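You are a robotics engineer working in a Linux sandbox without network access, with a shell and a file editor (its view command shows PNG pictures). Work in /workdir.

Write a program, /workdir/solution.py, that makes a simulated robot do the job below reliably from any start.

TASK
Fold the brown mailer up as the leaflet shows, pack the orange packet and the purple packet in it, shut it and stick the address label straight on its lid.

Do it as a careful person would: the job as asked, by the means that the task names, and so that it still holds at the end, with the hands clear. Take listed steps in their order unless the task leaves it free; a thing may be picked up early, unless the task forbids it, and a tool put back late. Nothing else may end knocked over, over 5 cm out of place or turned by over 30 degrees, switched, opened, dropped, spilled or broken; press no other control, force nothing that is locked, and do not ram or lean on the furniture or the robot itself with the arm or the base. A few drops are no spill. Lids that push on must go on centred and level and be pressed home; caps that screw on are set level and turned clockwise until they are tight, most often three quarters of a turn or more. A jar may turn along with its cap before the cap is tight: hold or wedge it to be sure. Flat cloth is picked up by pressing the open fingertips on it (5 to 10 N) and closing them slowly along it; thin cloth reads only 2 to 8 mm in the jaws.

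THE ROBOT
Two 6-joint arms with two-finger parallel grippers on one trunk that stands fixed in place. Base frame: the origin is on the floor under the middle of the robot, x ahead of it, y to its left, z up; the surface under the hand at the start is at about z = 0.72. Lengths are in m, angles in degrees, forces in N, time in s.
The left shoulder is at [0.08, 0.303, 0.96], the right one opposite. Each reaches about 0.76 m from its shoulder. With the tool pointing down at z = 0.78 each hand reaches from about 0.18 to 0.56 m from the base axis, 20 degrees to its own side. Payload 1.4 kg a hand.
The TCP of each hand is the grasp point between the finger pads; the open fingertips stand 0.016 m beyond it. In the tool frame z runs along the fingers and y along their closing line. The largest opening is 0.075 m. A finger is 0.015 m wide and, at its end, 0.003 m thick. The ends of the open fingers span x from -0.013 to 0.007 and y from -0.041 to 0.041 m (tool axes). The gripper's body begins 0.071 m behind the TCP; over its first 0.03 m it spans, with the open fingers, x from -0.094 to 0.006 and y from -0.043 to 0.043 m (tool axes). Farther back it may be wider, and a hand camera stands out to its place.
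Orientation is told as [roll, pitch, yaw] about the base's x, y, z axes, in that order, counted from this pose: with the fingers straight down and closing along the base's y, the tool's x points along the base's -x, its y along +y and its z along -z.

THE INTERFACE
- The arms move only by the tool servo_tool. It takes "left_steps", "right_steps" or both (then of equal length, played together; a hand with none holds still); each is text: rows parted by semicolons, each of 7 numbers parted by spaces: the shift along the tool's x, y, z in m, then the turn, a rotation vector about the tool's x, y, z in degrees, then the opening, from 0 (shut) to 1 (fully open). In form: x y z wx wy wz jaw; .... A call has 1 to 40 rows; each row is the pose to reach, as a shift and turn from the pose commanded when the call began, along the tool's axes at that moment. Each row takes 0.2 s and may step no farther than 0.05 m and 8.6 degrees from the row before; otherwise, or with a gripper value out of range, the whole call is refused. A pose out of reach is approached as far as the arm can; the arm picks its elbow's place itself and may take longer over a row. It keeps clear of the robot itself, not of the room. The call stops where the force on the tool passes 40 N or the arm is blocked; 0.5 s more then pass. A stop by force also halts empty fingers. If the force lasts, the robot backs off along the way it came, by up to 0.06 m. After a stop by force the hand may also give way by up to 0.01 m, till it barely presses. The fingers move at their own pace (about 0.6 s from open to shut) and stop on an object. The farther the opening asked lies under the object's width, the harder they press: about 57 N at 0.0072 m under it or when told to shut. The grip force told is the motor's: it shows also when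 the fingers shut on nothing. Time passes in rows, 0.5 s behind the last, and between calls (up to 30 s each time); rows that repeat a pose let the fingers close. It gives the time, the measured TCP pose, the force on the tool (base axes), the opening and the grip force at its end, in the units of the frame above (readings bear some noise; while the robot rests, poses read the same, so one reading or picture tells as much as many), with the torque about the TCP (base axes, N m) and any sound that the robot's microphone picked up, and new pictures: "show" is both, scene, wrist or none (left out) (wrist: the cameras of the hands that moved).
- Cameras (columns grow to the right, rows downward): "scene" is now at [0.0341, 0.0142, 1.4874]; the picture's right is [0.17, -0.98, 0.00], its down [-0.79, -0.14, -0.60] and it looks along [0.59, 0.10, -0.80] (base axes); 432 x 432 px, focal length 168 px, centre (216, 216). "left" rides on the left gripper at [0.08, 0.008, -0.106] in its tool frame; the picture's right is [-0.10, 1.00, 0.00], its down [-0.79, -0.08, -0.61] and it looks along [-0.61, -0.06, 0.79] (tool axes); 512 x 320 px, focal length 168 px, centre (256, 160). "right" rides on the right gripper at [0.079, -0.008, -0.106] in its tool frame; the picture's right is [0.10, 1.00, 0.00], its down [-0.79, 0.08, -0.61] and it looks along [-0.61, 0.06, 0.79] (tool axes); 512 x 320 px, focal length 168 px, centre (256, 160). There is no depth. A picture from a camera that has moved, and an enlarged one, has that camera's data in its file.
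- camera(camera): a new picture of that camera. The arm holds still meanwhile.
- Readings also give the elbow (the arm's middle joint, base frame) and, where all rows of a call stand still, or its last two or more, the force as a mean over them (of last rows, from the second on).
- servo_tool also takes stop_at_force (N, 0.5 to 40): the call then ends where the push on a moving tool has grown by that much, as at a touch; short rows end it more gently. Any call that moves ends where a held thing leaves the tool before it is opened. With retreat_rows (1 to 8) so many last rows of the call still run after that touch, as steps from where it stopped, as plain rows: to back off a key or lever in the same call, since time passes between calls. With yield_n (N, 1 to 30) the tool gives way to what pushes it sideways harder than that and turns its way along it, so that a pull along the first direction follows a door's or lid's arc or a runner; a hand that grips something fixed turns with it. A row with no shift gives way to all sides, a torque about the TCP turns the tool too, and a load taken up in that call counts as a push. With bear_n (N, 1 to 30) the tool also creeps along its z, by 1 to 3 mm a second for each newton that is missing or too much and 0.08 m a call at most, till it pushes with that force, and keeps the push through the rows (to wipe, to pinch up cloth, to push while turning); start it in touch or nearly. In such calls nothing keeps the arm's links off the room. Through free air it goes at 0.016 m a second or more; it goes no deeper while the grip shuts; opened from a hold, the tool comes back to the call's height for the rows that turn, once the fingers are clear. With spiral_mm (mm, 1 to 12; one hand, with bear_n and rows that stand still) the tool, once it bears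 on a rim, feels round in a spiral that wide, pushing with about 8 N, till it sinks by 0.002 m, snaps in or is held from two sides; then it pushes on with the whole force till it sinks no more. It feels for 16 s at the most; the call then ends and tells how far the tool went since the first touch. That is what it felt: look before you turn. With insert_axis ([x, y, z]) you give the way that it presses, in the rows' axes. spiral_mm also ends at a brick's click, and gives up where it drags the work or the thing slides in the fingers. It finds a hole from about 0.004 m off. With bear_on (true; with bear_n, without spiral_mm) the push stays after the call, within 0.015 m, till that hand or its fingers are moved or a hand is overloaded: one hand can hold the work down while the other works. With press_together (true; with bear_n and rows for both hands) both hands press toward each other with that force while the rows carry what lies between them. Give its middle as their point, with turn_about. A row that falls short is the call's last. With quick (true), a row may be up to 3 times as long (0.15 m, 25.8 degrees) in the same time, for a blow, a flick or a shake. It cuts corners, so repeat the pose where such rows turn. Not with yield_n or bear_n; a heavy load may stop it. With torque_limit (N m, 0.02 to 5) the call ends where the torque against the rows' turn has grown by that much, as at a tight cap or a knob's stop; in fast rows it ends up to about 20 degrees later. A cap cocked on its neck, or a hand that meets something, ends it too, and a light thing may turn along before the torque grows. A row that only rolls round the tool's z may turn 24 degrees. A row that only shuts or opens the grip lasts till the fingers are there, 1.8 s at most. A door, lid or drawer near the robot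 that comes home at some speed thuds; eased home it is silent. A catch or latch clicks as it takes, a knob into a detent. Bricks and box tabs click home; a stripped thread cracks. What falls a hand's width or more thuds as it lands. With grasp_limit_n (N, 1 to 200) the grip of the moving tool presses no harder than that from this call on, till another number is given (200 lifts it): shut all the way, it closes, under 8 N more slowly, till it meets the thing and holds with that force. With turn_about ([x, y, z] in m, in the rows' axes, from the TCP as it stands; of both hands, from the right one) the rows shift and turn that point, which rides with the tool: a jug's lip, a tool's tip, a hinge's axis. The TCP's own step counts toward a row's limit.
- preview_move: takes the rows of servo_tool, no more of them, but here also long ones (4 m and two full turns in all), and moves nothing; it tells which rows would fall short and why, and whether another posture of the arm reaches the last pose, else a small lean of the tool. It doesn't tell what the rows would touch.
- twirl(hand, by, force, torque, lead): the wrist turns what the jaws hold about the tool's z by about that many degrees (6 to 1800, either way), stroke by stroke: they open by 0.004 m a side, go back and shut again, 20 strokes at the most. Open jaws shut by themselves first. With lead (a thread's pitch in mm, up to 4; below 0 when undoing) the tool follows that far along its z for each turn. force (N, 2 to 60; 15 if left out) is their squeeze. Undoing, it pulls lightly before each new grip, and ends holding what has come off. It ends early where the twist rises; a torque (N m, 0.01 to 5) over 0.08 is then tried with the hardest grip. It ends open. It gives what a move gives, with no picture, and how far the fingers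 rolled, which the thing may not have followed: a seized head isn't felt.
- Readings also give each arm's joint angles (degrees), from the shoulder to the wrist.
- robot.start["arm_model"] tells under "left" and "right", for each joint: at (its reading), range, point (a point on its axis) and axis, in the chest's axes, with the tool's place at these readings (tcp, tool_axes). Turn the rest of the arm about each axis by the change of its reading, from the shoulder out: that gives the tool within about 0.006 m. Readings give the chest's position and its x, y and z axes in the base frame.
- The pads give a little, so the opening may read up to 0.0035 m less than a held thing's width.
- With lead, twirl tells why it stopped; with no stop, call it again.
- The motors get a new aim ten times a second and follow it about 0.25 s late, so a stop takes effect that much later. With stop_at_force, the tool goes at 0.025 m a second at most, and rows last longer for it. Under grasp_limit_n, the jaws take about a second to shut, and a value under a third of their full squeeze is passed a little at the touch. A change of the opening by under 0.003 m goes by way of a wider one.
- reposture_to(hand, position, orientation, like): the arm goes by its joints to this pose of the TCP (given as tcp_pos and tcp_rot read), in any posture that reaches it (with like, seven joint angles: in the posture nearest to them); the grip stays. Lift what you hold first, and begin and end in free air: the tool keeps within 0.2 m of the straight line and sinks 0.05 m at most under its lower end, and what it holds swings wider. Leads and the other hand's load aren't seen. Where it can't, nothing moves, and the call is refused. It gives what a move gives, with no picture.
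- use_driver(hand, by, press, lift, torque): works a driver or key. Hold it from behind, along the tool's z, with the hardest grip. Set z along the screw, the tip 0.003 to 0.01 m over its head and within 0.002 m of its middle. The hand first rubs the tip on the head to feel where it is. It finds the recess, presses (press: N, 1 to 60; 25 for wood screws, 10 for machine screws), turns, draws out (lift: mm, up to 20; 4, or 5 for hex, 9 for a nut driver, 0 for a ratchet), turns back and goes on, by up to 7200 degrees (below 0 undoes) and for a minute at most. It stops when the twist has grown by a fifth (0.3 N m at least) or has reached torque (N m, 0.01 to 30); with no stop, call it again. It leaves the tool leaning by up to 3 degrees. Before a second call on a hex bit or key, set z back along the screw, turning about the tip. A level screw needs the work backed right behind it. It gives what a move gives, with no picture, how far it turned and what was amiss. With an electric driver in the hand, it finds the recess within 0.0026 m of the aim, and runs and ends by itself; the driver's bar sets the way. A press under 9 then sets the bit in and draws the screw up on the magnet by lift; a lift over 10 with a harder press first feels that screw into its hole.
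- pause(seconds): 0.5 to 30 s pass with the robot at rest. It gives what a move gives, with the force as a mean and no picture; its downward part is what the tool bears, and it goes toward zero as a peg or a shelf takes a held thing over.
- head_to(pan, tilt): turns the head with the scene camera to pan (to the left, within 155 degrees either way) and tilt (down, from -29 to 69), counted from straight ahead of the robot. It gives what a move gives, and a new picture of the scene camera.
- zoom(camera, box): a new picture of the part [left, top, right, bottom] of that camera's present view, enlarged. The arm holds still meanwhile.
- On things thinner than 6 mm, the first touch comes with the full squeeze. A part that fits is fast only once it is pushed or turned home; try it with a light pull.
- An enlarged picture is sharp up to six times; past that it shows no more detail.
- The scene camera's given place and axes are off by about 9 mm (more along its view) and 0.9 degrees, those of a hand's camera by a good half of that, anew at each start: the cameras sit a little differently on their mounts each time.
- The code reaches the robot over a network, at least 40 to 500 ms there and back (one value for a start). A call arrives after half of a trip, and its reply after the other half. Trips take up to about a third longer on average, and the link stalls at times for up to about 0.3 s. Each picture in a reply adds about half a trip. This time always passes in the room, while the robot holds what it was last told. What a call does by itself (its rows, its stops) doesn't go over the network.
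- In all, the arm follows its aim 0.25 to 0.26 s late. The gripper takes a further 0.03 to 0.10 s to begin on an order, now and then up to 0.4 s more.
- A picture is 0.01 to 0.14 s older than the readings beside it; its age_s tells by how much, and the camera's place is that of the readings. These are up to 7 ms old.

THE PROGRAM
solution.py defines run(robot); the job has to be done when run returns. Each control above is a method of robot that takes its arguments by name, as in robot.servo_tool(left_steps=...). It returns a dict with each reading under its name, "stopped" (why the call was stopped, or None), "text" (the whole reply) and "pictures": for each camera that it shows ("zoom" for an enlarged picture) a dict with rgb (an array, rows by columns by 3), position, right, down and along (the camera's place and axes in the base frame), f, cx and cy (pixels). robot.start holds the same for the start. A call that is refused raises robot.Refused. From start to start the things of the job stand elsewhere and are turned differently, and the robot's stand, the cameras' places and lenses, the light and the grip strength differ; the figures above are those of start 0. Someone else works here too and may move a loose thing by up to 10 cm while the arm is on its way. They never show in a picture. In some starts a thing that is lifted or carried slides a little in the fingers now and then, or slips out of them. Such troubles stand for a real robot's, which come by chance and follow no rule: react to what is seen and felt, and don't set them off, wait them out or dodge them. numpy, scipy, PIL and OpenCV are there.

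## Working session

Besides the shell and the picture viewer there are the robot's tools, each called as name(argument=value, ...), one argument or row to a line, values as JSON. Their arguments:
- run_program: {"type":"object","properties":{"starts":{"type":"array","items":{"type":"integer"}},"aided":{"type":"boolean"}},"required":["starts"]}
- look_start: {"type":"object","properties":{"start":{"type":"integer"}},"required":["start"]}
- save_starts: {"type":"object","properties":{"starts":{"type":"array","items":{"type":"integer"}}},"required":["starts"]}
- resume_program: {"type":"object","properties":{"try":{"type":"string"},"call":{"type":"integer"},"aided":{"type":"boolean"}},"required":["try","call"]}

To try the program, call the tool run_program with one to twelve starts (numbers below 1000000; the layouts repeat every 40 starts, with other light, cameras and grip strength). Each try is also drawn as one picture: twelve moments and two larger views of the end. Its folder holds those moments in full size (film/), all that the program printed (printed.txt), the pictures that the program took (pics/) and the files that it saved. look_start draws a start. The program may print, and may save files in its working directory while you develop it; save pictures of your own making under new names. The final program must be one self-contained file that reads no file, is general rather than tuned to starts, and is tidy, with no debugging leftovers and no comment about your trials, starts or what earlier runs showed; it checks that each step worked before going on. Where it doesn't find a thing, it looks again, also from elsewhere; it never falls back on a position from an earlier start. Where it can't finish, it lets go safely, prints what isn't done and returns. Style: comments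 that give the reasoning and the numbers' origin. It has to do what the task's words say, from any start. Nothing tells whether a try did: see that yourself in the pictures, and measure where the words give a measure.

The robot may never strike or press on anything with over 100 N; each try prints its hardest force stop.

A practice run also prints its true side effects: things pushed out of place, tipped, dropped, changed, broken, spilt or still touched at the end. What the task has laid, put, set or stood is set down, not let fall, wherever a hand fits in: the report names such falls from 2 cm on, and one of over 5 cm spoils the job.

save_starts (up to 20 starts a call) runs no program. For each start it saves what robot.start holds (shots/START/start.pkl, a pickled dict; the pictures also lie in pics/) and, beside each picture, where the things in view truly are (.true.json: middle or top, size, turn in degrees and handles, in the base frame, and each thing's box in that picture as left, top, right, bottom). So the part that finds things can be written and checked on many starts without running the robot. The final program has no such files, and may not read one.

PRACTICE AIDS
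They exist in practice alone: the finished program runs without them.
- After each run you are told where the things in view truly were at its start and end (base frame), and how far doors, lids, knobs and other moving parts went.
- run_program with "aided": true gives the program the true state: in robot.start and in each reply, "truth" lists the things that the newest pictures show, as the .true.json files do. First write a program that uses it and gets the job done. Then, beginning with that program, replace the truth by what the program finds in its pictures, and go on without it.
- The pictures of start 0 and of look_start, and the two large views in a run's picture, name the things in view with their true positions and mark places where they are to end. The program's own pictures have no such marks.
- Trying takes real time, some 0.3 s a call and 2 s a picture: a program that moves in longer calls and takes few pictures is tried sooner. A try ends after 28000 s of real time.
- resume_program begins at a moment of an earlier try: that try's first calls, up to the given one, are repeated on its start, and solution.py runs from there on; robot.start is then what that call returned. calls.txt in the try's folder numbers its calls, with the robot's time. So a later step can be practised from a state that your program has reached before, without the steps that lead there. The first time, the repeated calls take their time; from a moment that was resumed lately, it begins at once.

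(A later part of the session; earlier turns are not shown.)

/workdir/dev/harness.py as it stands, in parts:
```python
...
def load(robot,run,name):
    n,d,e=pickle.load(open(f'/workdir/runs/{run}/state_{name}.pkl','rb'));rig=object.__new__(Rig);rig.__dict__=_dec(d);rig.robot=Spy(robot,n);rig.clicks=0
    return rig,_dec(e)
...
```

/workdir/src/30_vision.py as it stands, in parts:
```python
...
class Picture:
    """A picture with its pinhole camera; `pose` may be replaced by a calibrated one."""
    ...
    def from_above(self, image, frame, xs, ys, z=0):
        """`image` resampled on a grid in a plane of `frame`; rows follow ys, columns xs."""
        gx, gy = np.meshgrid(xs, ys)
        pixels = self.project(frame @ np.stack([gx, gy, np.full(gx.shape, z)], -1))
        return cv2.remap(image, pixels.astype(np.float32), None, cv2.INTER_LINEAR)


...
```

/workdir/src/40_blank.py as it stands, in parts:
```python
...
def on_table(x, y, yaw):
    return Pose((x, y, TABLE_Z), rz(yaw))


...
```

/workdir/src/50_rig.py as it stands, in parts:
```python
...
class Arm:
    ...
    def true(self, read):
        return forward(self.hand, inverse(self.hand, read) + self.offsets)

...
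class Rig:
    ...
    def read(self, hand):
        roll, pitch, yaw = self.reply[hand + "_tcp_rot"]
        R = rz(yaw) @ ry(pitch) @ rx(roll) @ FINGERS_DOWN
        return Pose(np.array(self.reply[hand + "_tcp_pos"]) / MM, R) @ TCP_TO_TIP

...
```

```bash
cd /workdir; cat dev/harness.py dev/cardmodel.py dev/dry.py dev/lib.py mk.sh last.sh dev/drag_test.py dev/handmodel.py
```

```text
# development only: logging, state saving and restoring
import pickle,time,os,traceback
np.set_printoptions(precision=1,suppress=True,linewidth=200)
def log(*a):
    with open('log.txt','a') as f: print(*[round(float(x),2) if isinstance(x,(float,np.floating)) else x for x in a],file=f)
SHORT={'front wall':'F','back wall':'B','lid':'Lid','tuck flap':'Tk'}
for _s in('left','right'):
    for _n,_k in(('front ear','fe'),('back ear','be'),('outer wall','o'),('wall top','t'),('inner wall','i'),('lid wing','w')): SHORT[_s+' '+_n]=_s[0].upper()+_k
class Spy:
    def __init__(s,robot,n=0): s.r=robot;s.start=robot.start;s.Refused=robot.Refused;s.n=n;s.T={};s.eat(robot.start)
    def eat(s,r):
        s.now={t['name']:t for t in r.get('truth') or []};s.T.update(s.now)
    def __getattr__(s,k):
        def f(**kw):
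            r=getattr(s.r,k)(**kw);s.n+=1;s.eat(r)
            if k=='servo_tool':
                for l in r['text'].split('\n'):
                    if not l.startswith(('left_','right_','time_s','chest','head pan')) and 'joints allow' not in l and 'stops so far' not in l: log('   !',s.n,l.replace(', approached as far as the arm can','')[:200]);s.bad=s.__dict__.get('bad',0)+('out of reach' in l)+1*('passed its limit' in l);assert s.bad<3
            return r
        return f
def truth_box(rig):
    m=rig.robot.T['brown mailer'];return on_table(m['centre'][0]*1000,m['centre'][1]*1000,m['yaw'])
def angles(rig): return {SHORT[n[13:]]:t['now'] for n,t in rig.robot.now.items() if n[13:] in SHORT}
def say(rig,tag,box=None,*hands):
    m=rig.robot.T.get('brown mailer');s=f"#{rig.robot.n} t{rig.reply['time_s']:.0f} {tag}"
    if m: s+=f" M{[round(v*1000) for v in m['centre']]} y{m['yaw']:.0f} t{m['tilt']} "+' '.join(f'{k}={v:.0f}' for k,v in sorted(angles(rig).items()) if abs(v)>.5)
    for h in hands:
        B=(box or Pose()).inverse();s+=f" |{h[0]} {B@rig.tip(h).p} e{B.R@(rig.tip(h).p-rig.aim(h).p)} F{(B.R@rig.reply[h+'_wrist_force']).round().astype(int)} w{rig.width(h):.1f}"
    log(s)
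NS=[0]
def keep(p,tag):
    NS[0]+=1;im=np.ascontiguousarray((p.rgb if hasattr(p,'rgb') else p)[...,::-1].astype('u1'));cv2.putText(im,tag,(4,16),0,.55,(0,255,255),2);cv2.imwrite(f's{NS[0]:02d}.jpg',im)
def snap(rig,tag,box,cam='scene',r=170):
    p=rig.head_picture(box@(0,20,30),r) if cam=='scene' else rig.hand_picture(cam);keep(p,tag)
    pickle.dump((tag,cam,p.rgb.astype('u1'),p.pose.p,p.pose.R,p.f,p.centre,rig.robot.now,box.p,box.R),open(f's{NS[0]:02d}.pkl','wb'));return p
def _enc(o):
    if isinstance(o,(Pose,Arm,Picture)): return ('@',type(o).__name__,{k:_enc(v) for k,v in o.__dict__.items() if k not in('rgb','smooth','redness')})
    if isinstance(o,dict): return {k:_enc(v) for k,v in o.items()}
    return o
def _dec(o):
    if isinstance(o,tuple) and len(o)==3 and isinstance(o[0],str) and o[0]=='@':
        x=object.__new__(globals()[o[1]]);x.__dict__=_dec(o[2]);return x
    if isinstance(o,dict): return {k:_dec(v) for k,v in o.items()}
    return o
def save(rig,name,**extra):
    pickle.dump((rig.robot.n,_enc({k:v for k,v in rig.__dict__.items() if k not in('robot',)}),_enc(extra)),open(f'state_{name}.pkl','wb'));log('SAVED',name,'call',rig.robot.n)
def load(robot,run,name):
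    n,d,e=pickle.load(open(f'/workdir/runs/{run}/state_{name}.pkl','rb'));rig=object.__new__(Rig);rig.__dict__=_dec(d);rig.robot=Spy(robot,n);rig.clicks=0
    return rig,_dec(e)
_send=Rig.send
def _send2(s,rows,o):
    for h,p in rows.items():
        r=[joint_room(h,x[0]) for x in p]
        if min(r)<1.01: log('   ! limit',h,sum(x<1.01 for x in r),'of',len(r))
    return _send(s,rows,o)
Rig.send=_send2
def run(robot):
    try: main(robot)
    except Exception as e: log('EXC',repr(e),[(f.name,f.line[:60]) for f in traceback.extract_tb(e.__traceback__)[1:5]])
def dbg(bench,tag,*hands,cam=None,r=190):
    rig=bench.rig
    if cam:
        for c in cam.split(): rig.hand_picture(hands[0]) if c=='truth' and not DRY else snap(rig,tag,bench.box,c,r)
    s=f"#{rig.robot.n} t{rig.reply['time_s']:.0f} {tag}";m=rig.robot.now.get('brown mailer')
    if m:
        d=bench.box.inverse()@truth_box(rig);d=rig.__dict__.setdefault('d0',d).inverse()@d;s+=f" d[{d.p[0]:.0f} {d.p[1]:.0f} {d.yaw:.0f}]"+(f" tilt{m['tilt']}" if m['tilt'] else '')
    A=angles(rig);s+=' '+' '.join(f'{k}={v:.0f}' for k,v in sorted(A.items()) if abs(v-LASTA.get(k,0))>1);LASTA.update({k:v for k,v in A.items() if abs(v-LASTA.get(k,0))>1})
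    I=lambda v:str(np.rint(v).astype(int))
    for h in hands:
        f=np.array((-SIDE[h],1,1));R=bench.box.R.T
        s+=f" |{h[0]} {bench.tip(h).p} e{I(f*(R@(rig.tip(h).p-rig.aim(h).p)))} F{I(f*(R@rig.reply[h+'_wrist_force']))}"+(f" w{rig.width(h):.1f}" if rig.width(h)>.5 else '')
    log(s)
LASTA={}
DRY=False
def relocate(bench):
    rig=bench.rig;rig.head_picture(bench.box.p,200);bench.box=truth_box(rig)@rig.d0.inverse()
VERB=True
def closeup(bench,cam,point,r,tag=''):
    rig=bench.rig
    if DRY: return
    P=rig.tip(cam)@rig.arms[cam].mount;q=P.inverse()@(bench.box@point);f=rig.__dict__.setdefault('ff',{}).get(cam) or rig.ff.setdefault(cam,rig.hand_picture(cam).f)
    c=q[:2]/q[2]*f+(256,160);h=f*r/q[2]*np.array((1.6,1))
    p=Picture(rig.robot.zoom(camera=cam,box=[int(v) for v in np.r_[np.maximum(c-h,0),np.minimum(c+h,(511,319))]])['pictures']['zoom']);p.pose=P;keep(p,tag);return p
AVOID={}
def avoid(bench,A,*skip): AVOID.update(bench=bench,A=A,skip=skip+('floor',))
def truth_pose(rig,name):
    if DRY: return {'orange packet':on_table(505,259,54),'purple packet':on_table(520,215,60),'address label':on_table(459,-368,-84)}[name]
    t=rig.robot.T.get(name)
    for c in ([np.array(t['centre'])*1000] if t else [])+[np.array((500,250,720)),np.array((450,-350,760))]:
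        rig.head_picture(c,160)
        if name in rig.robot.now: break
    t=rig.robot.now[name];return on_table(t['centre'][0]*1000,t['centre'][1]*1000,t['yaw'])
def ldbg(b,tag,hand,cam=None):
    if DRY: return
    rig=b.rig;cam=cam or hand;T=b.box.inverse()@rig.tip(hand)
    closeup(b,cam,T@(0,0,15),50,tag) if cam!='scene' else keep(rig.head_picture(b.box@(0,0,58),100),tag)
    t=rig.robot.now.get('address label');s=''
    if t: s=f"L{b.box.inverse()@(np.array(t['centre'])*1000)} y{wrap(t['yaw']-b.box.yaw):.0f} t{t['tilt']} z{t['foot_top_z']}"
    log(f"#{rig.robot.n} {tag} {s} |{T.p} e{(b.box.R.T@(rig.tip(hand).p-rig.aim(hand).p)).round()} w{rig.width(hand):.1f}")
def _r(x0,x1,y0,y1): return [(x0,y0),(x1,y0),(x1,y1),(x0,y1)]
EAR=[(80,55.7),(127.8,59),(127.8,90),(102,103.7),(80,105.2)]
POLY={'floor':_r(-83,83,-52.5,52.5),'front':_r(-80,80,-107.2,-52.5),'back':_r(-80,80,52.5,107.2),'lid':_r(-72,72,107.2,209.2),
 'tuck':[(-67,209.2),(67,209.2),(67,236),(61,251),(45,257.7),(-45,257.7),(-61,251),(-67,236)],'back ear':EAR,'front ear':[(x,-y) for x,y in EAR],
 'wing':[(72,110),(85,114),(98,124),(111,138),(117.5,153),(117.5,186),(72,202.5)],'outer':_r(83.2,138.2,-54,54),'top':_r(138.2,145.1,-50,50),'inner':[(145.1,-50),(197.7,-47),(200.7,-37),(200.7,37),(197.7,47),(145.1,50)]}
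SDF={}
for k,P in POLY.items():
    m=np.ones((1400,1400),'u1');cv2.fillPoly(m,[np.rint(np.array(P)*2+700).astype('i4')],0);SDF[k]=cv2.distanceTransform(m,cv2.DIST_L2,5)/2
MID=('floor','front','back','lid','tuck')
def split(A):
    """keys may be prefixed 'L ' or 'R '"""
    return {s:{**{k:v for k,v in A.items() if k[1]!=' '},**{k[2:]:v for k,v in A.items() if k[:2]==s+' '}} for s in 'LR'}
def card_gap(pts,A,skip=()):
    out=(999,'');S=split(A)
    for k in POLY:
        for s in('R' if k in MID else 'LR'):
            n=k if k in MID else s+' '+k
            if n in skip or k in skip: continue
            q=folded(k,S[s]).inverse()@(pts*((-1,1,1) if s=='L' else 1));ij=np.clip(np.rint(q[:,:2]*2+700).astype(int),0,1399)
            out=min(out,(np.hypot(SDF[k][ij[:,1],ij[:,0]],q[:,2]-1.5).min()-1.5,n))
    return out
# ideal dry run of solution.py: reports hand-hand gaps, joint room, keep-out
import os,sys;os.chdir('/tmp')
exec(compile(open('/workdir/solution.py').read(),'/workdir/solution.py','exec'));exec(open('/workdir/dev/handmodel.py').read())
exec(open('/workdir/dev/cardmodel.py').read())
def where(): return [f'{f.name}:{f.line[:70]}' for f in traceback.extract_stack() if f.filename.endswith('solution.py') and f.name not in('move','go','send','play')][-1]
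def _dsend(s,rows,o):
    w={}
    for i in range(len(next(iter(rows.values())))):
        for h,p in rows.items(): s.arms[h].command=p[i][0];s.arms[h].opening=p[i][1]
        parts={h:arm_parts(h,s.aim(h),round(s.arms[h].opening)) for h in HANDS};g=gap(*parts.values())
        if g[0]<12: w['hands']=min(w.get('hands',(99,)),(round(g[0]),*g[1:],i))
        for h in rows:
            q=inverse(h,rows[h][i][0]);m=np.minimum(q-JOINT_LOW,JOINT_HIGH-q);a=np.vstack(list(parts[h].values()))
            if m.min()<5: w[h]=min(w.get(h,(99,)),(round(m.min()),'joint',int(m.argmin()),i))
            b=np.linalg.norm(np.maximum(0,np.c_[a[:,0]-166,abs(a[:,2]-802)-53]),axis=1).min()
            if AVOID:
                c=card_gap(AVOID['bench'].box.inverse()@a,AVOID['A'],AVOID['skip'])
                if c[0]<6: w['card'+h[0]]=min(w.get('card'+h[0],(99,)),(round(c[0]),c[1],i))
            if b<8: w['bar']=(h,i)
            if min(parts[h][k][:,2].min() for k in parts[h] if k!='finger')<725: w['table']=(h,i)
    if w: print(w,where())
Rig.send=_dsend;Rig.read=lambda s,h:s.arms[h].command;Rig.width=lambda s,h:s.arms[h].opening
pushing=lambda h,t,f:t;dbg=snap=say=log=save=keep=relocate=lambda *a,**k:None
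_fe=Bench.feel_edge;Bench.feel_edge=lambda *a,**k:0*_fe(*a,**k)
class FR:
    start={};Refused=Exception
    def __getattr__(s,k): return lambda **kw:{}
DRY=True
try: main(FR());print('dry done')
except Exception as e: print('dry stop',repr(e),traceback.extract_tb(e.__traceback__)[-1].line)
import glob,pickle,json,sys,time
for _f in sorted(glob.glob('/workdir/src/*.py')): exec(compile(open(_f).read(),_f,'exec'))
np.set_printoptions(precision=1,suppress=True,linewidth=170)
#!/bin/bash
# dev build: src + harness + experiment
cd /workdir; cat src/*.py dev/harness.py "$@" > solution.py; python3 -c "exec(open('solution.py').read())"
python3 dev/dry.py
#!/bin/bash
# show the newest try's log and build /tmp/m.png from its snaps
cd /workdir; D=$(ls -d runs/*/ | tail -1); echo $D; date +%T; sed 's/  */ /g; s/\[ /[/g' $D/log.txt; python3 -c "from PIL import Image;Image.new('RGB',(8,8)).save('/tmp/m.png')"; ls $D/s*.jpg >/dev/null 2>&1 && python3 tools/mont.py /tmp/m.png ${1:-4} ${2:-0.8} $D/s*.jpg
def main(robot):
    rig,e=load(robot,'006_start1','cal');bench=Bench(rig,e['B']);dbg(bench,'')
    def reaching(hand,p):
        d=p-arm_base(hand);a=atan2(d[1],d[0])
        return hand_at(p,a+0,np.interp(np.hypot(*d[:2]),(380,560),(0,40)),a+180)
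    def drag(goal,spots,f):
        start=bench.box
        def at(h,s,z): return reaching(h,start.toward(goal,s)@(*spots[h],z))
        rig.move(**{h:[(at(h,0,z),0) for z in (40,10)] for h in spots})
        rig.move(5,**{h:[at(h,0,0),pushing(h,at(h,0,-2),(0,0,-f))] for h in spots})
        p0={h:rig.tip(h).p for h in spots}
        rig.move(10,rest=1,**{h:[pushing(h,at(h,s,-2),(f+3)*.7*unit(at(h,s+.01,0).p-at(h,s,0).p)-f*Z) for s in np.linspace(0,1,6)] for h in spots})
        dbg(bench,'dragged',*spots);p1={h:rig.tip(h).p for h in spots}
        rig.move(10,**{h:[rig.tip(h),rig.tip(h).shifted(30*Z)] for h in spots})
        relocate(bench)
        if DRY: bench.box=goal
        d=goal.inverse()@bench.box
        log('miss',d.p,d.yaw,'slip',[bench.box.inverse()@p1[h]-start.inverse()@p0[h] for h in spots])
    two={'left':(-150,0),'right':(150,0)}
    drag(on_table(390,-20,-125),two,1)
    drag(on_table(400,-20,-90),two,4)
    drag(on_table(360,40,-90),{'left':(-40,0)},1)
    drag(on_table(400,-20,-90),{'right':(150,0)},1)
    drag(on_table(360,0,-90),two,1)
    rig.park('right','left');dbg(bench,'')
    save(rig,'placed',B=bench.box)
# offline: point clouds of the hand for clearance checks
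from scipy.spatial import cKDTree
def _box(lo,hi,s=11):
    g=np.stack(np.meshgrid(*[np.linspace(a,b,max(2,int((b-a)/s)+1)) for a,b in zip(lo,hi)]),-1).reshape(-1,3)
    return g[((g==lo)|(g==hi)).any(1)]
def _cyl(a,b,r):
    a=np.array(a,float);b=np.array(b,float);d=unit(b-a);u=unit(np.cross(d,(.3,.5,.81)));v=np.cross(d,u)
    return np.array([a+(b-a)*t+r*(u*cos(k)+v*sin(k)) for t in np.linspace(0,1,int(np.linalg.norm(b-a)/16)+2) for k in range(0,360,30)]+[a,b])
import functools
@functools.cache
def finger_pts(op):
    P=[]
    for z in np.linspace(0,-80,21):
        x1=np.interp(-z,[0,80],[6,8]);x0=np.interp(-z,[0,42,66,80],[-6,-50,-92,-92]);y0=op/2-z*.05;y1=op/2+np.interp(-z,[0,26,60,80],[3.3,8.6,25,30])
        for x in np.linspace(x0,x1,int((x1-x0)/12)+2):
            for y in(y0,y1,-y0,-y1):P.append((x,y,z))
    return np.array(P)
BODY=np.vstack([_box((-94,-43,-100),(6,43,-83)),_cyl((-44,0,-100),(-44,0,-205),30),_box((-94,-15,-122),(-70,15,-100))])
CAM=np.vstack([_box((74,-18,-148),(102,18,-120)),_cyl((-14,0,-137),(80,0,-137),5)])
def arm_parts(h,T,op=0):
    q=inverse(h,T);b=arm_base(h);R=rz(q[0]);e=b+R@(20*X+ry(q[1])@(0,0,264));Rf=R@ry(q[1]+q[2]);w=e+Rf@(245,0,60);Rw=R@ry(q[1]+q[2]+q[3])
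    return dict(finger=T@finger_pts(op),body=T@BODY,cam=T@CAM,fore=_cyl(e+Rf@(40,0,55),w,32),w4=Pose(w,Rw)@_cyl((0,-35,0),(0,35,0),30),w5=Pose(w,Rw)@_cyl((74,0,30),(74,0,88),30))
def gap(A,B):
    a,b=np.vstack(list(A.values())),np.vstack(list(B.values()));d,j=cKDTree(a).query(b,distance_upper_bound=70);i=d.argmin()
    if not np.isfinite(d[i]): return (70,)
    nm=lambda P,i:list(P)[np.searchsorted(np.cumsum([len(v) for v in P.values()]),i,'right')]
    return d[i],nm(A,j[i]),nm(B,i)
```

```bash
cd /workdir; for r in 036 044 066 068 070 074 075 081 083 085 091 092 095; do echo "=== $r"; awk '/^def main/{f=1} f' runs/${r}_start1/solution.py; done
```

```text
=== 036
def main(robot):
    rig,e=load(robot,'032_start1','placed');bench=Bench(rig,e['B']);dbg(bench,'')
    raise_front_wall(bench,'right')
    relocate(bench);save(rig,'front',B=bench.box)
    raise_back_wall(bench,'right')
    relocate(bench);save(rig,'back',B=bench.box)
=== 044
def main(robot):
    rig,e=load(robot,'036_start1','front');bench=Bench(rig,e['B']);dbg(bench,'')
    bench.go({'right':[Pose((120,40,110),stance(140,15,-5))]})
    raise_back_wall(bench,'right')
    relocate(bench);save(rig,'back',B=bench.box)
=== 066
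def main(robot):
    rig,e=load(robot,'044_start1','back');bench=Bench(rig,e['B']);dbg(bench,'')
    aside = Pose((152, 0, CARD), stance(180, 42, 0))
    bench.go({'left':[(aside.shifted(z*Z),60) for z in(70,10)]});bench.hold_down('left',aside,60);relocate(bench)
    overbend(bench,'right','back',65)
    bench.go({'right':[Pose((140,-40,100),stance(130,30,0))]})
    overbend(bench,'right','front',60)
    relocate(bench);dbg(bench,'','left',cam='scene');save(rig,'walls',B=bench.box)
=== 068
def main(robot):
    global VERB;VERB=False
    rig,e=load(robot,'066_start1','walls');bench=Bench(rig,e['B'])
    bench.go({'right':[Pose((140,-40,100),stance(130,30,0))]})
    turn_ear(bench,'right',1);turn_ear(bench,'right',-1)
    aside = Pose((152, 0, CARD), stance(180, 42, 0));held=Pose((32,0,CARD),stance(180,30,0))
    bench.go({'left':[(aside,60),(aside.shifted(40*Z),60),(held.shifted(40*Z),36),(held.shifted(10*Z),36)]});bench.hold_down('left',held,36);relocate(bench)
    save(rig,'held',B=bench.box)
    raise_side(bench,'right')
    right_walls(bench,'right')
    save(rig,'raised',B=bench.box)
    roll_side(bench,'right')
    relocate(bench);save(rig,'side',B=bench.box)
=== 070
def main(robot):
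    global VERB;VERB=False
    rig,e=load(robot,'069_start1','raised');bench=Bench(rig,e['B']);dbg(bench,'')
    w=lambda y:placed((108,y,130),stance(150,20,-35),flank(-1,0))
    bench.go({'right':[w(10),w(30)]});bench.go({'right':[w(52),w(52),w(20)]},5);dbg(bench,'eased','right',cam='truth')
    save(rig,'raised',B=bench.box)
    roll_side(bench,'right')
    relocate(bench);save(rig,'side',B=bench.box)
=== 074
def main(robot):
    global VERB;VERB=False
    rig,e=load(robot,'070_start1','raised');bench=Bench(rig,e['B'])
    roll_side(bench,'right')
    relocate(bench);save(rig,'side',B=bench.box)
=== 075
def main(robot):
    global VERB;VERB=False
    rig,e=load(robot,'074_start1','side');bench=Bench(rig,e['B'])
    old=Pose((45,8,CARD),stance(180,35,-12));held=Pose((18,10,CARD),stance(180,38,-15))
    bench.go({'right':[Pose((130,-20,110),stance(130,30,-20))]})
    bench.go({'left':[old,old.shifted(70*Z),Pose((160,-20,100),stance(130,30,-10))]})
    bench.go({'right':[held.shifted(90*Z),held.shifted(10*Z)]});bench.hold_down('right',held);relocate(bench)
    turn_ear(bench,'left',1);turn_ear(bench,'left',-1)
    save(rig,'held',B=bench.box)
    raise_side(bench,'left')
    save(rig,'raised',B=bench.box)
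    roll_side(bench,'left')
    bench.go({'left':[Pose((130,-20,110),stance(130,30,-20))]})
    bench.go({'right':[held,held.shifted(90*Z),Pose((130,-20,110),stance(130,30,-20))]})
    relocate(bench);dbg(bench,'',cam='scene');save(rig,'box',B=bench.box)
=== 081
def main(robot):
    global VERB;VERB=False
    rig,e=load(robot,'080_start1','rolled');bench=Bench(rig,e['B'])
    if not DRY: rig.arms['right'].command=rig.read('right')
    held=Pose((18,10,CARD),stance(180,38,-15))
    bench.go({'right':[held.shifted(90*Z),Pose((130,-20,110),stance(130,30,-20))]})
    relocate(bench)
    p=Pose((78,-5,57),stance(180,20,-10))
    bench.go({h:[p.shifted(30*Z),p.shifted(8*Z)] for h in HANDS})
    bench.go({h:[p.shifted(-10*Z)] for h in HANDS},5,rest=3);dbg(bench,'press','left','right',cam='truth')
    bench.go({h:[p.shifted(30*Z)] for h in HANDS})
    rig.park(*HANDS)
    relocate(bench);dbg(bench,'',cam='scene');save(rig,'box',B=bench.box)
    rig.head_picture(np.array((450,0,720)),500);log([(k,v) for k,v in rig.robot.now.items() if 'label' in k or 'lid' in k or 'tuck' in k])
=== 083
def main(robot):
    global VERB;VERB=False
    rig,e=load(robot,'081_start1','box');bench=Bench(rig,e['B'])
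    A={'front':90,'back':86,'lid':3,'front ear':90,'back ear':90,'outer':90,'top':90,'inner':90};lid={'back':84,'lid':3}
    held=Pose((1,-9,CARD),stance(188,27,-5));out=Pose((150,-50,110),stance(160,35,-20))
    for h in ('right','left'):
        o=OTHER[h];avoid(bench,A,'R wing' if h=='right' else 'L wing')
        bench.go({o:[out,held.shifted((0,-50,80)),held.shifted((0,-10,60)),held.shifted(10*Z)],h:[out]});bench.hold_down(o,held);relocate(bench)
        fold_wing(bench,h,lid);A[h[0].upper()+' wing']=92
        if h=='left': save(rig,'wings',B=bench.box);avoid(bench,A,'tuck');crease_tuck(bench,h,lid)
        bench.go({o:[held,held.shifted((0,-10,60)),held.shifted((0,-50,80)),out]})
    relocate(bench);save(rig,'flaps',B=bench.box)
=== 085
def main(robot):
    global VERB;VERB=False
    rig,e=load(robot,'083_start1','wings');bench=Bench(rig,e['B'])
    A={'front':90,'back':86,'lid':3,'front ear':90,'back ear':90,'outer':90,'top':90,'inner':90,'wing':96};lid={'back':85.5,'lid':2}
    held=Pose((1,-9,CARD),stance(188,27,-5));out=Pose((150,-50,110),stance(160,35,-20))
    bench.go({'right':[held,held.shifted((0,-10,60)),held.shifted((0,-50,80)),out]});relocate(bench)
    avoid(bench,A,'front')
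    for i,n in enumerate(('orange packet','purple packet')):
        P=truth_pose(rig,n)
        if packet_grip(bench,P)[0]<4: rig.park(draw_nearer(rig,P));P=truth_pose(rig,n)
        pack(bench,P,i);relocate(bench)
    save(rig,'packed',B=bench.box)
    avoid(bench,A,'tuck','lid','wing');lid={'back':85,'lid':2}
    crease_lid(bench,'right',lid)
    save(rig,'tuck',B=bench.box);relocate(bench)
    tuck_in(bench,'right',{'back':LASTA.get('B',85),'lid':LASTA.get('Lid',40),'tuck':LASTA.get('Tk',42)})
=== 091
def main(robot):
    global VERB;VERB=False
    rig,e=load(robot,'085_start1','packed');bench=Bench(rig,e['B'])
    crease_lid(bench,'right',{'back':85,'lid':2});relocate(bench)
    save(rig,'creased',B=bench.box)
    fold_tuck(bench,'right',{'back':LASTA.get('B',88),'lid':LASTA.get('Lid',36),'tuck':LASTA.get('Tk',27)});relocate(bench)
    save(rig,'tuck',B=bench.box)
    assert DRY or LASTA['Tk']>55
    shut_lid(bench,'right',{'back':88,'lid':LASTA.get('Lid',33),'tuck':LASTA.get('Tk',70)})
    way,stand=fence();bench.go({'left':[(stand,70)]+way[::-1]})
    rig.park('left','right');rig.reply=rig.robot.pause(seconds=30)
    dbg(bench,'end',cam='scene',r=120)
    save(rig,'shut',B=bench.box)
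=== 092
def main(robot):
    global VERB;VERB=False
    rig,e=load(robot,'091_start1','tuck');bench=Bench(rig,e['B'])
    shut_lid(bench,'right',{'back':88})
    way,stand=fence();bench.go({'left':[(stand.shifted(10*Y),70)]+way[-2::-1]})
    rig.park('left','right');dbg(bench,'parked',cam='scene',r=120);rig.reply=rig.robot.pause(seconds=30)
    dbg(bench,'end',cam='scene',r=120)
    save(rig,'shut',B=bench.box)
=== 095
def main(robot):
    global VERB;VERB=False
    rig,e=load(robot,'094_start1','label');bench=Bench(rig,e['B'])
    stick_label(rig,'right',bench.box@Pose((18,2,0)),-1)
    rig.park('right');ldbg(bench,'end','right','scene')
    save(rig,'stuck',B=bench.box)
```

```bash
cd /workdir; cat > /tmp/ls.py <<'E'
exec(open('/workdir/dev/lib.py').read())
for f in sorted(glob.glob('runs/*/s*.pkl')):
    if 'state' in f: continue
    d=pickle.load(open(f,'rb'))
    if d[1]=='scene': print(f[5:8],f[-7:-4],d[0][:8],d[2].shape[:2],round(d[5]),len(d[7]),end=' | ')
E
python3 /tmp/ls.py; cat tools/mont.py
```

```text
006 s01 pre (432, 432) 826 16 | 016 s01 50 (432, 432) 952 16 | 016 s02 113 (432, 432) 952 16 | 016 s03 off (432, 432) 952 16 | 017 s02 50 (432, 432) 952 16 | 017 s03 113 (432, 432) 952 16 | 017 s04 off (432, 432) 952 16 | 020 s02 50 (432, 432) 952 16 | 020 s03 113 (432, 432) 952 16 | 020 s04 off (432, 432) 952 16 | 020 s06 60 (432, 432) 952 16 | 020 s07 113 (432, 432) 952 16 | 020 s08 off (432, 432) 952 16 | 036 s03 50 (432, 432) 941 16 | 036 s04 seat (432, 432) 941 16 | 036 s05 138 (432, 432) 941 16 | 036 s06 off (432, 432) 941 16 | 037 s04  (432, 432) 941 16 | 038 s01 8 (70, - (432, 432) 941 16 | 038 s02 8 (70, - (432, 432) 941 16 | 038 s03 6 (70, - (432, 432) 941 16 | 038 s04 10 (70,  (432, 432) 941 16 | 038 s05 8 (70, 0 (432, 432) 941 16 | 038 s06 8 (70,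 - (432, 432) 941 16 | 038 s07 8 (80, 0 (432, 432) 941 16 | 038 s08 8 (60, - (432, 432) 941 16 | 039 s01 50 (432, 432) 941 16 | 039 s02 seat (432, 432) 941 16 | 039 s03 138 (432, 432) 941 16 | 039 s04 off (432, 432) 941 16 | 040 s09 50 (432, 432) 941 16 | 040 s10 seat (432, 432) 941 16 | 040 s11 138 (432, 432) 941 16 | 040 s12 off (432, 432) 941 16 | 041 s08 50 (432, 432) 941 16 | 041 s09 seat (432, 432) 941 16 | 041 s10 138 (432, 432) 941 16 | 041 s11 off (432, 432) 941 16 | 042 s05 seat (432, 432) 941 16 | 042 s06 138 (432, 432) 941 16 | 042 s07 off (432, 432) 941 16 | 043 s05 seat (432, 432) 941 16 | 044 s05 seat (432, 432) 941 16 | 044 s06 138 (432, 432) 941 16 | 044 s07 off (432, 432) 941 16 | 046 s01 40 (432, 432) 930 16 | 046 s02 100 (432, 432) 930 16 | 046 s03 150 (432, 432) 930 16 | 046 s04 off (432, 432) 930 16 | 046 s05 40 (432, 432) 930 16 | 046 s06 100 (432, 432) 930 16 | 046 s07 150 (432, 432) 930 16 | 046 s08 off (432, 432) 930 16 | 047 s01 40 (432, 432) 930 16 | 047 s02 most (432, 432) 930 16 | 047 s03 off (432, 432) 930 16 | 047 s04 40 (432, 432) 930 16 | 047 s05 most (432, 432) 930 16 | 047 s06 off (432, 432) 930 16 | 048 s01 most (432, 432) 930 16 | 048 s02 off (432, 432) 930 16 | 048 s03 most (432, 432) 930 16 | 048 s04 off (432, 432) 930 16 | 049 s08 off (432, 432) 930 16 | 050 s12 off (432, 432) 930 16 | 053 s11 off (432, 432) 930 16 | 054 s04 off (432, 432) 930 16 | 058 s04 off (432, 432) 930 16 | 059 s04 off (432, 432) 930 16 | 066 s01 held (432, 432) 930 16 | 066 s02 held (432, 432) 930 16 | 066 s03  (432, 432) 930 16 | 081 s01  (432, 432) 941 16 | 082 s03 off (432, 432) 941 16 | 082 s06 off (432, 432) 941 16 | 083 s02 off (432, 432) 941 16 | 083 s04 off (432, 432) 941 16 | 084 s01 off (432, 432) 941 16 | 084 s02 off (432, 432) 941 16 | 084 s03 most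 (432, 432) 941 16 | 084 s04 off (432, 432) 941 16 | 086 s01 grip (432, 432) 930 16 | 087 s09 end (432, 432) 1472 16 | 088 s11 end (432, 432) 1472 16 | 089 s08 end (432, 432) 1472 16 | 090 s15 end (432, 432) 1472 16 | 091 s21 end (432, 432) 1499 16 | 092 s11 parked (432, 432) 1499 16 | 092 s12 end (432, 432) 1499 16 | import sys
from PIL import Image
out=sys.argv[1]; cols=int(sys.argv[2]); sc=float(sys.argv[3]); fs=sys.argv[4:]
ims=[Image.open(f).convert('RGB') for f in fs]
ims=[i.resize((int(i.width*sc),int(i.height*sc)),Image.LANCZOS) for i in ims]
w=max(i.width for i in ims);h=max(i.height for i in ims)
rows=(len(ims)+cols-1)//cols
M=Image.new('RGB',(w*cols,h*rows))
for k,i in enumerate(ims): M.paste(i,((k%cols)*w,(k//cols)*h))
M.save(out)
```

```bash
cd /workdir/runs; python3 ../tools/mont.py /tmp/m.png 4 1 006_start1/s01.jpg 044_start1/s05.jpg 044_start1/s07.jpg 066_start1/s03.jpg 059_start1/s04.jpg 081_start1/s01.jpg 083_start1/s04.jpg 084_start1/s04.jpg 086_start1/s01.jpg 089_start1/s08.jpg 092_start1/s12.jpg 048_start1/s04.jpg
```

```text
(no output)
```

View /tmp/m.png

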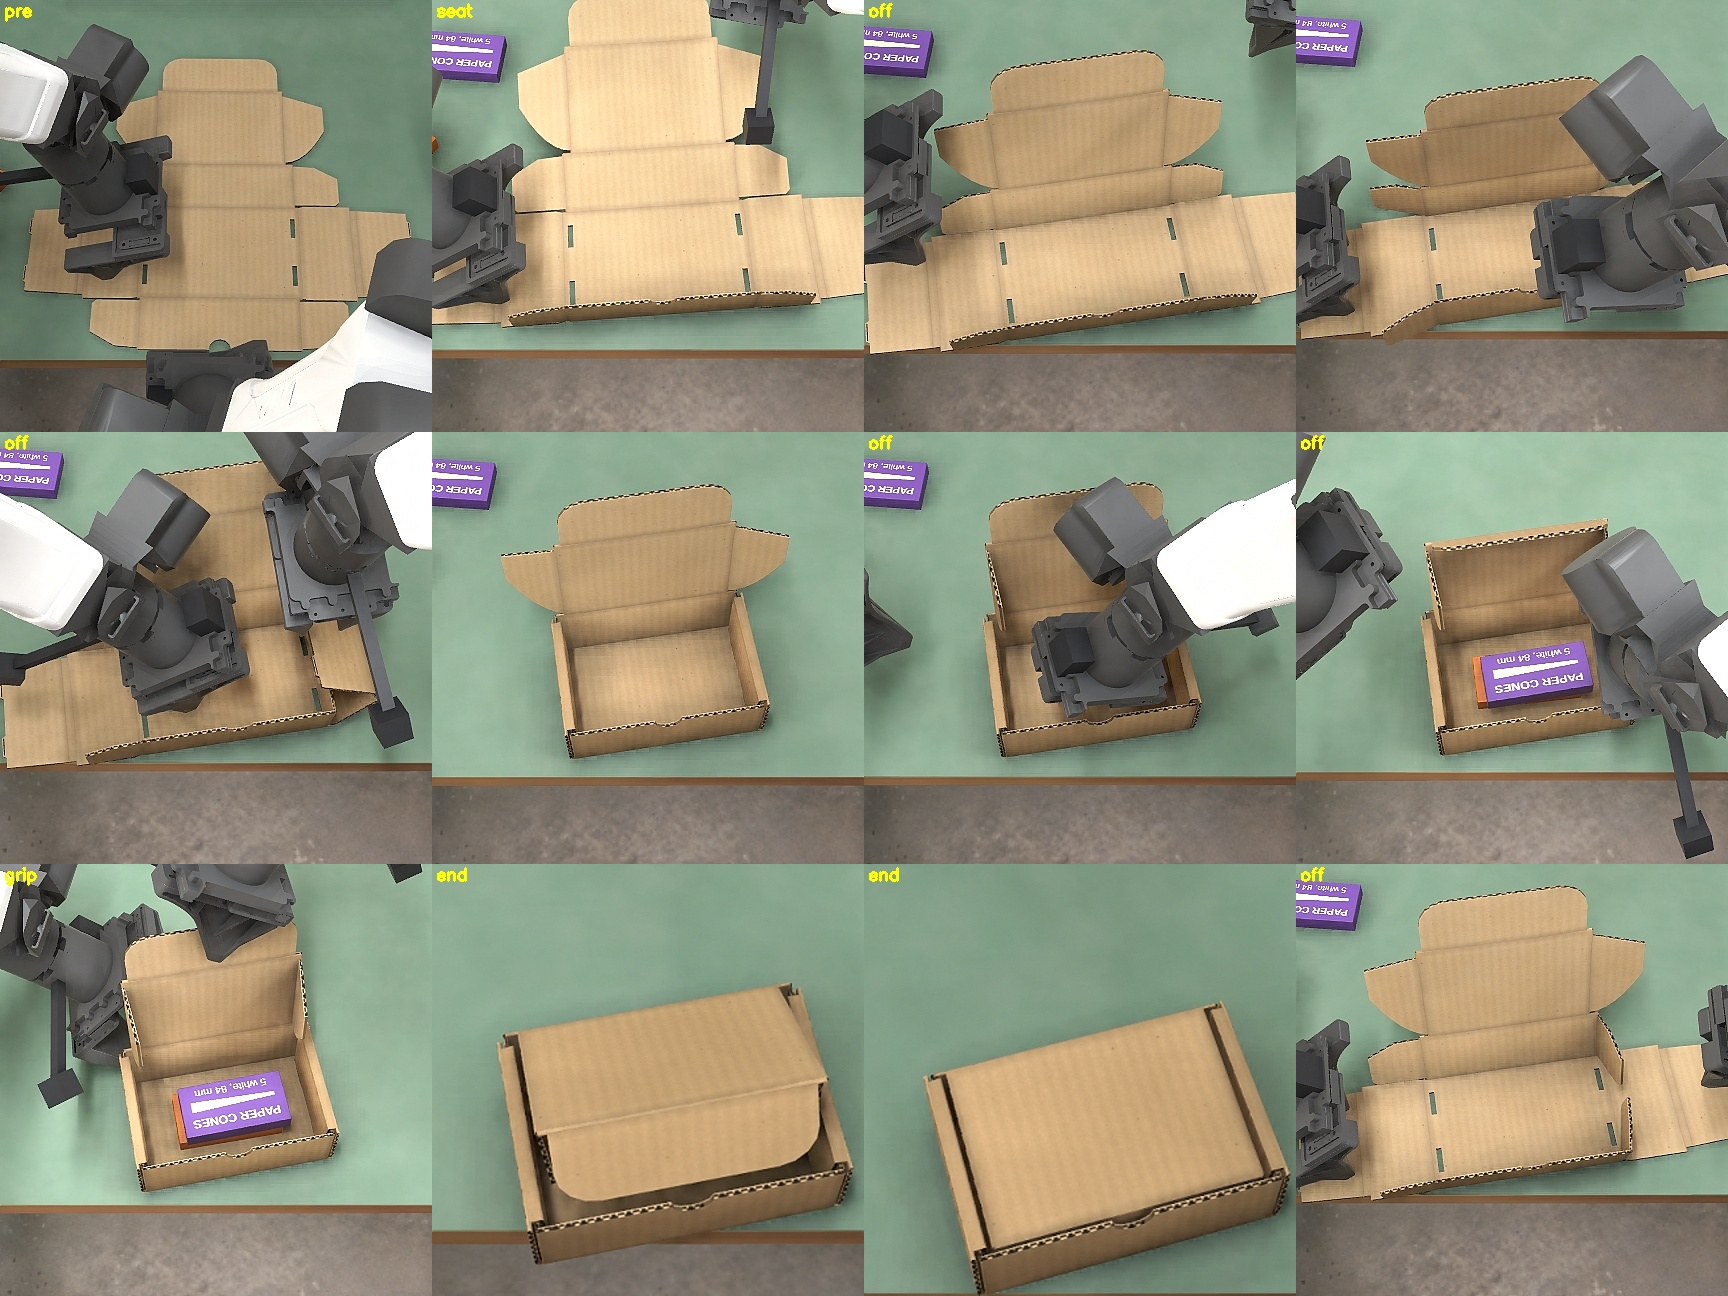

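```bash
cd /workdir; ls shots/3 shots/3/pics; python3 -c "
import json;d=json.load(open('shots/3/pics/000_scene.true.json'));print(type(d));[print(x) for x in (d if isinstance(d,list) else d.items()) if 'brown mailer ' not in str(x)[:30]]" | cut -c1-330
cat > /tmp/c.py <<'E'
exec(open('/workdir/dev/lib.py').read())
ims=[]
for s in range(40):
    st=pickle.load(open(f'shots/{s}/start.pkl','rb'));p=Picture(st['pictures']['scene'])
    im=p.from_above(p.rgb,on_table(0,0,-90),np.arange(-800,800,5.),np.arange(1000,50,-5.)).astype('u1').copy()
    cv2.putText(im,str(s),(2,14),0,.5,(255,255,0),2);ims.append(im)
cv2.imwrite('/tmp/m.png',np.vstack([np.hstack(ims[i:i+5]) for i in range(0,40,5)])[...,::-1])
E
python3 /tmp/c.py
```

```text
shots/3:
pics
start.pkl

shots/3/pics:
000_left.json
000_left.png
000_left.true.json
000_right.json
000_right.png
000_right.true.json
000_scene.json
000_scene.png
000_scene.true.json
<class 'dict'>
('time_s', 0.0)
('things', [{'name': 'brown mailer', 'centre': [0.45, -0.208, 0.721], 'size': [0.166, 0.105, 0.003], 'yaw': 12.0, 'tilt': 0, 'foot_top_z': [0.72, 0.723], 'box': [233, 197, 273, 238]}, {'name': 'orange packet', 'centre': [0.48, 0.285, 0.728], 'size': [0.092, 0.048, 0.016], 'yaw': 177.0, 'tilt': 0, 'foot_top_z': [0.72, 0.736], 'bo
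```

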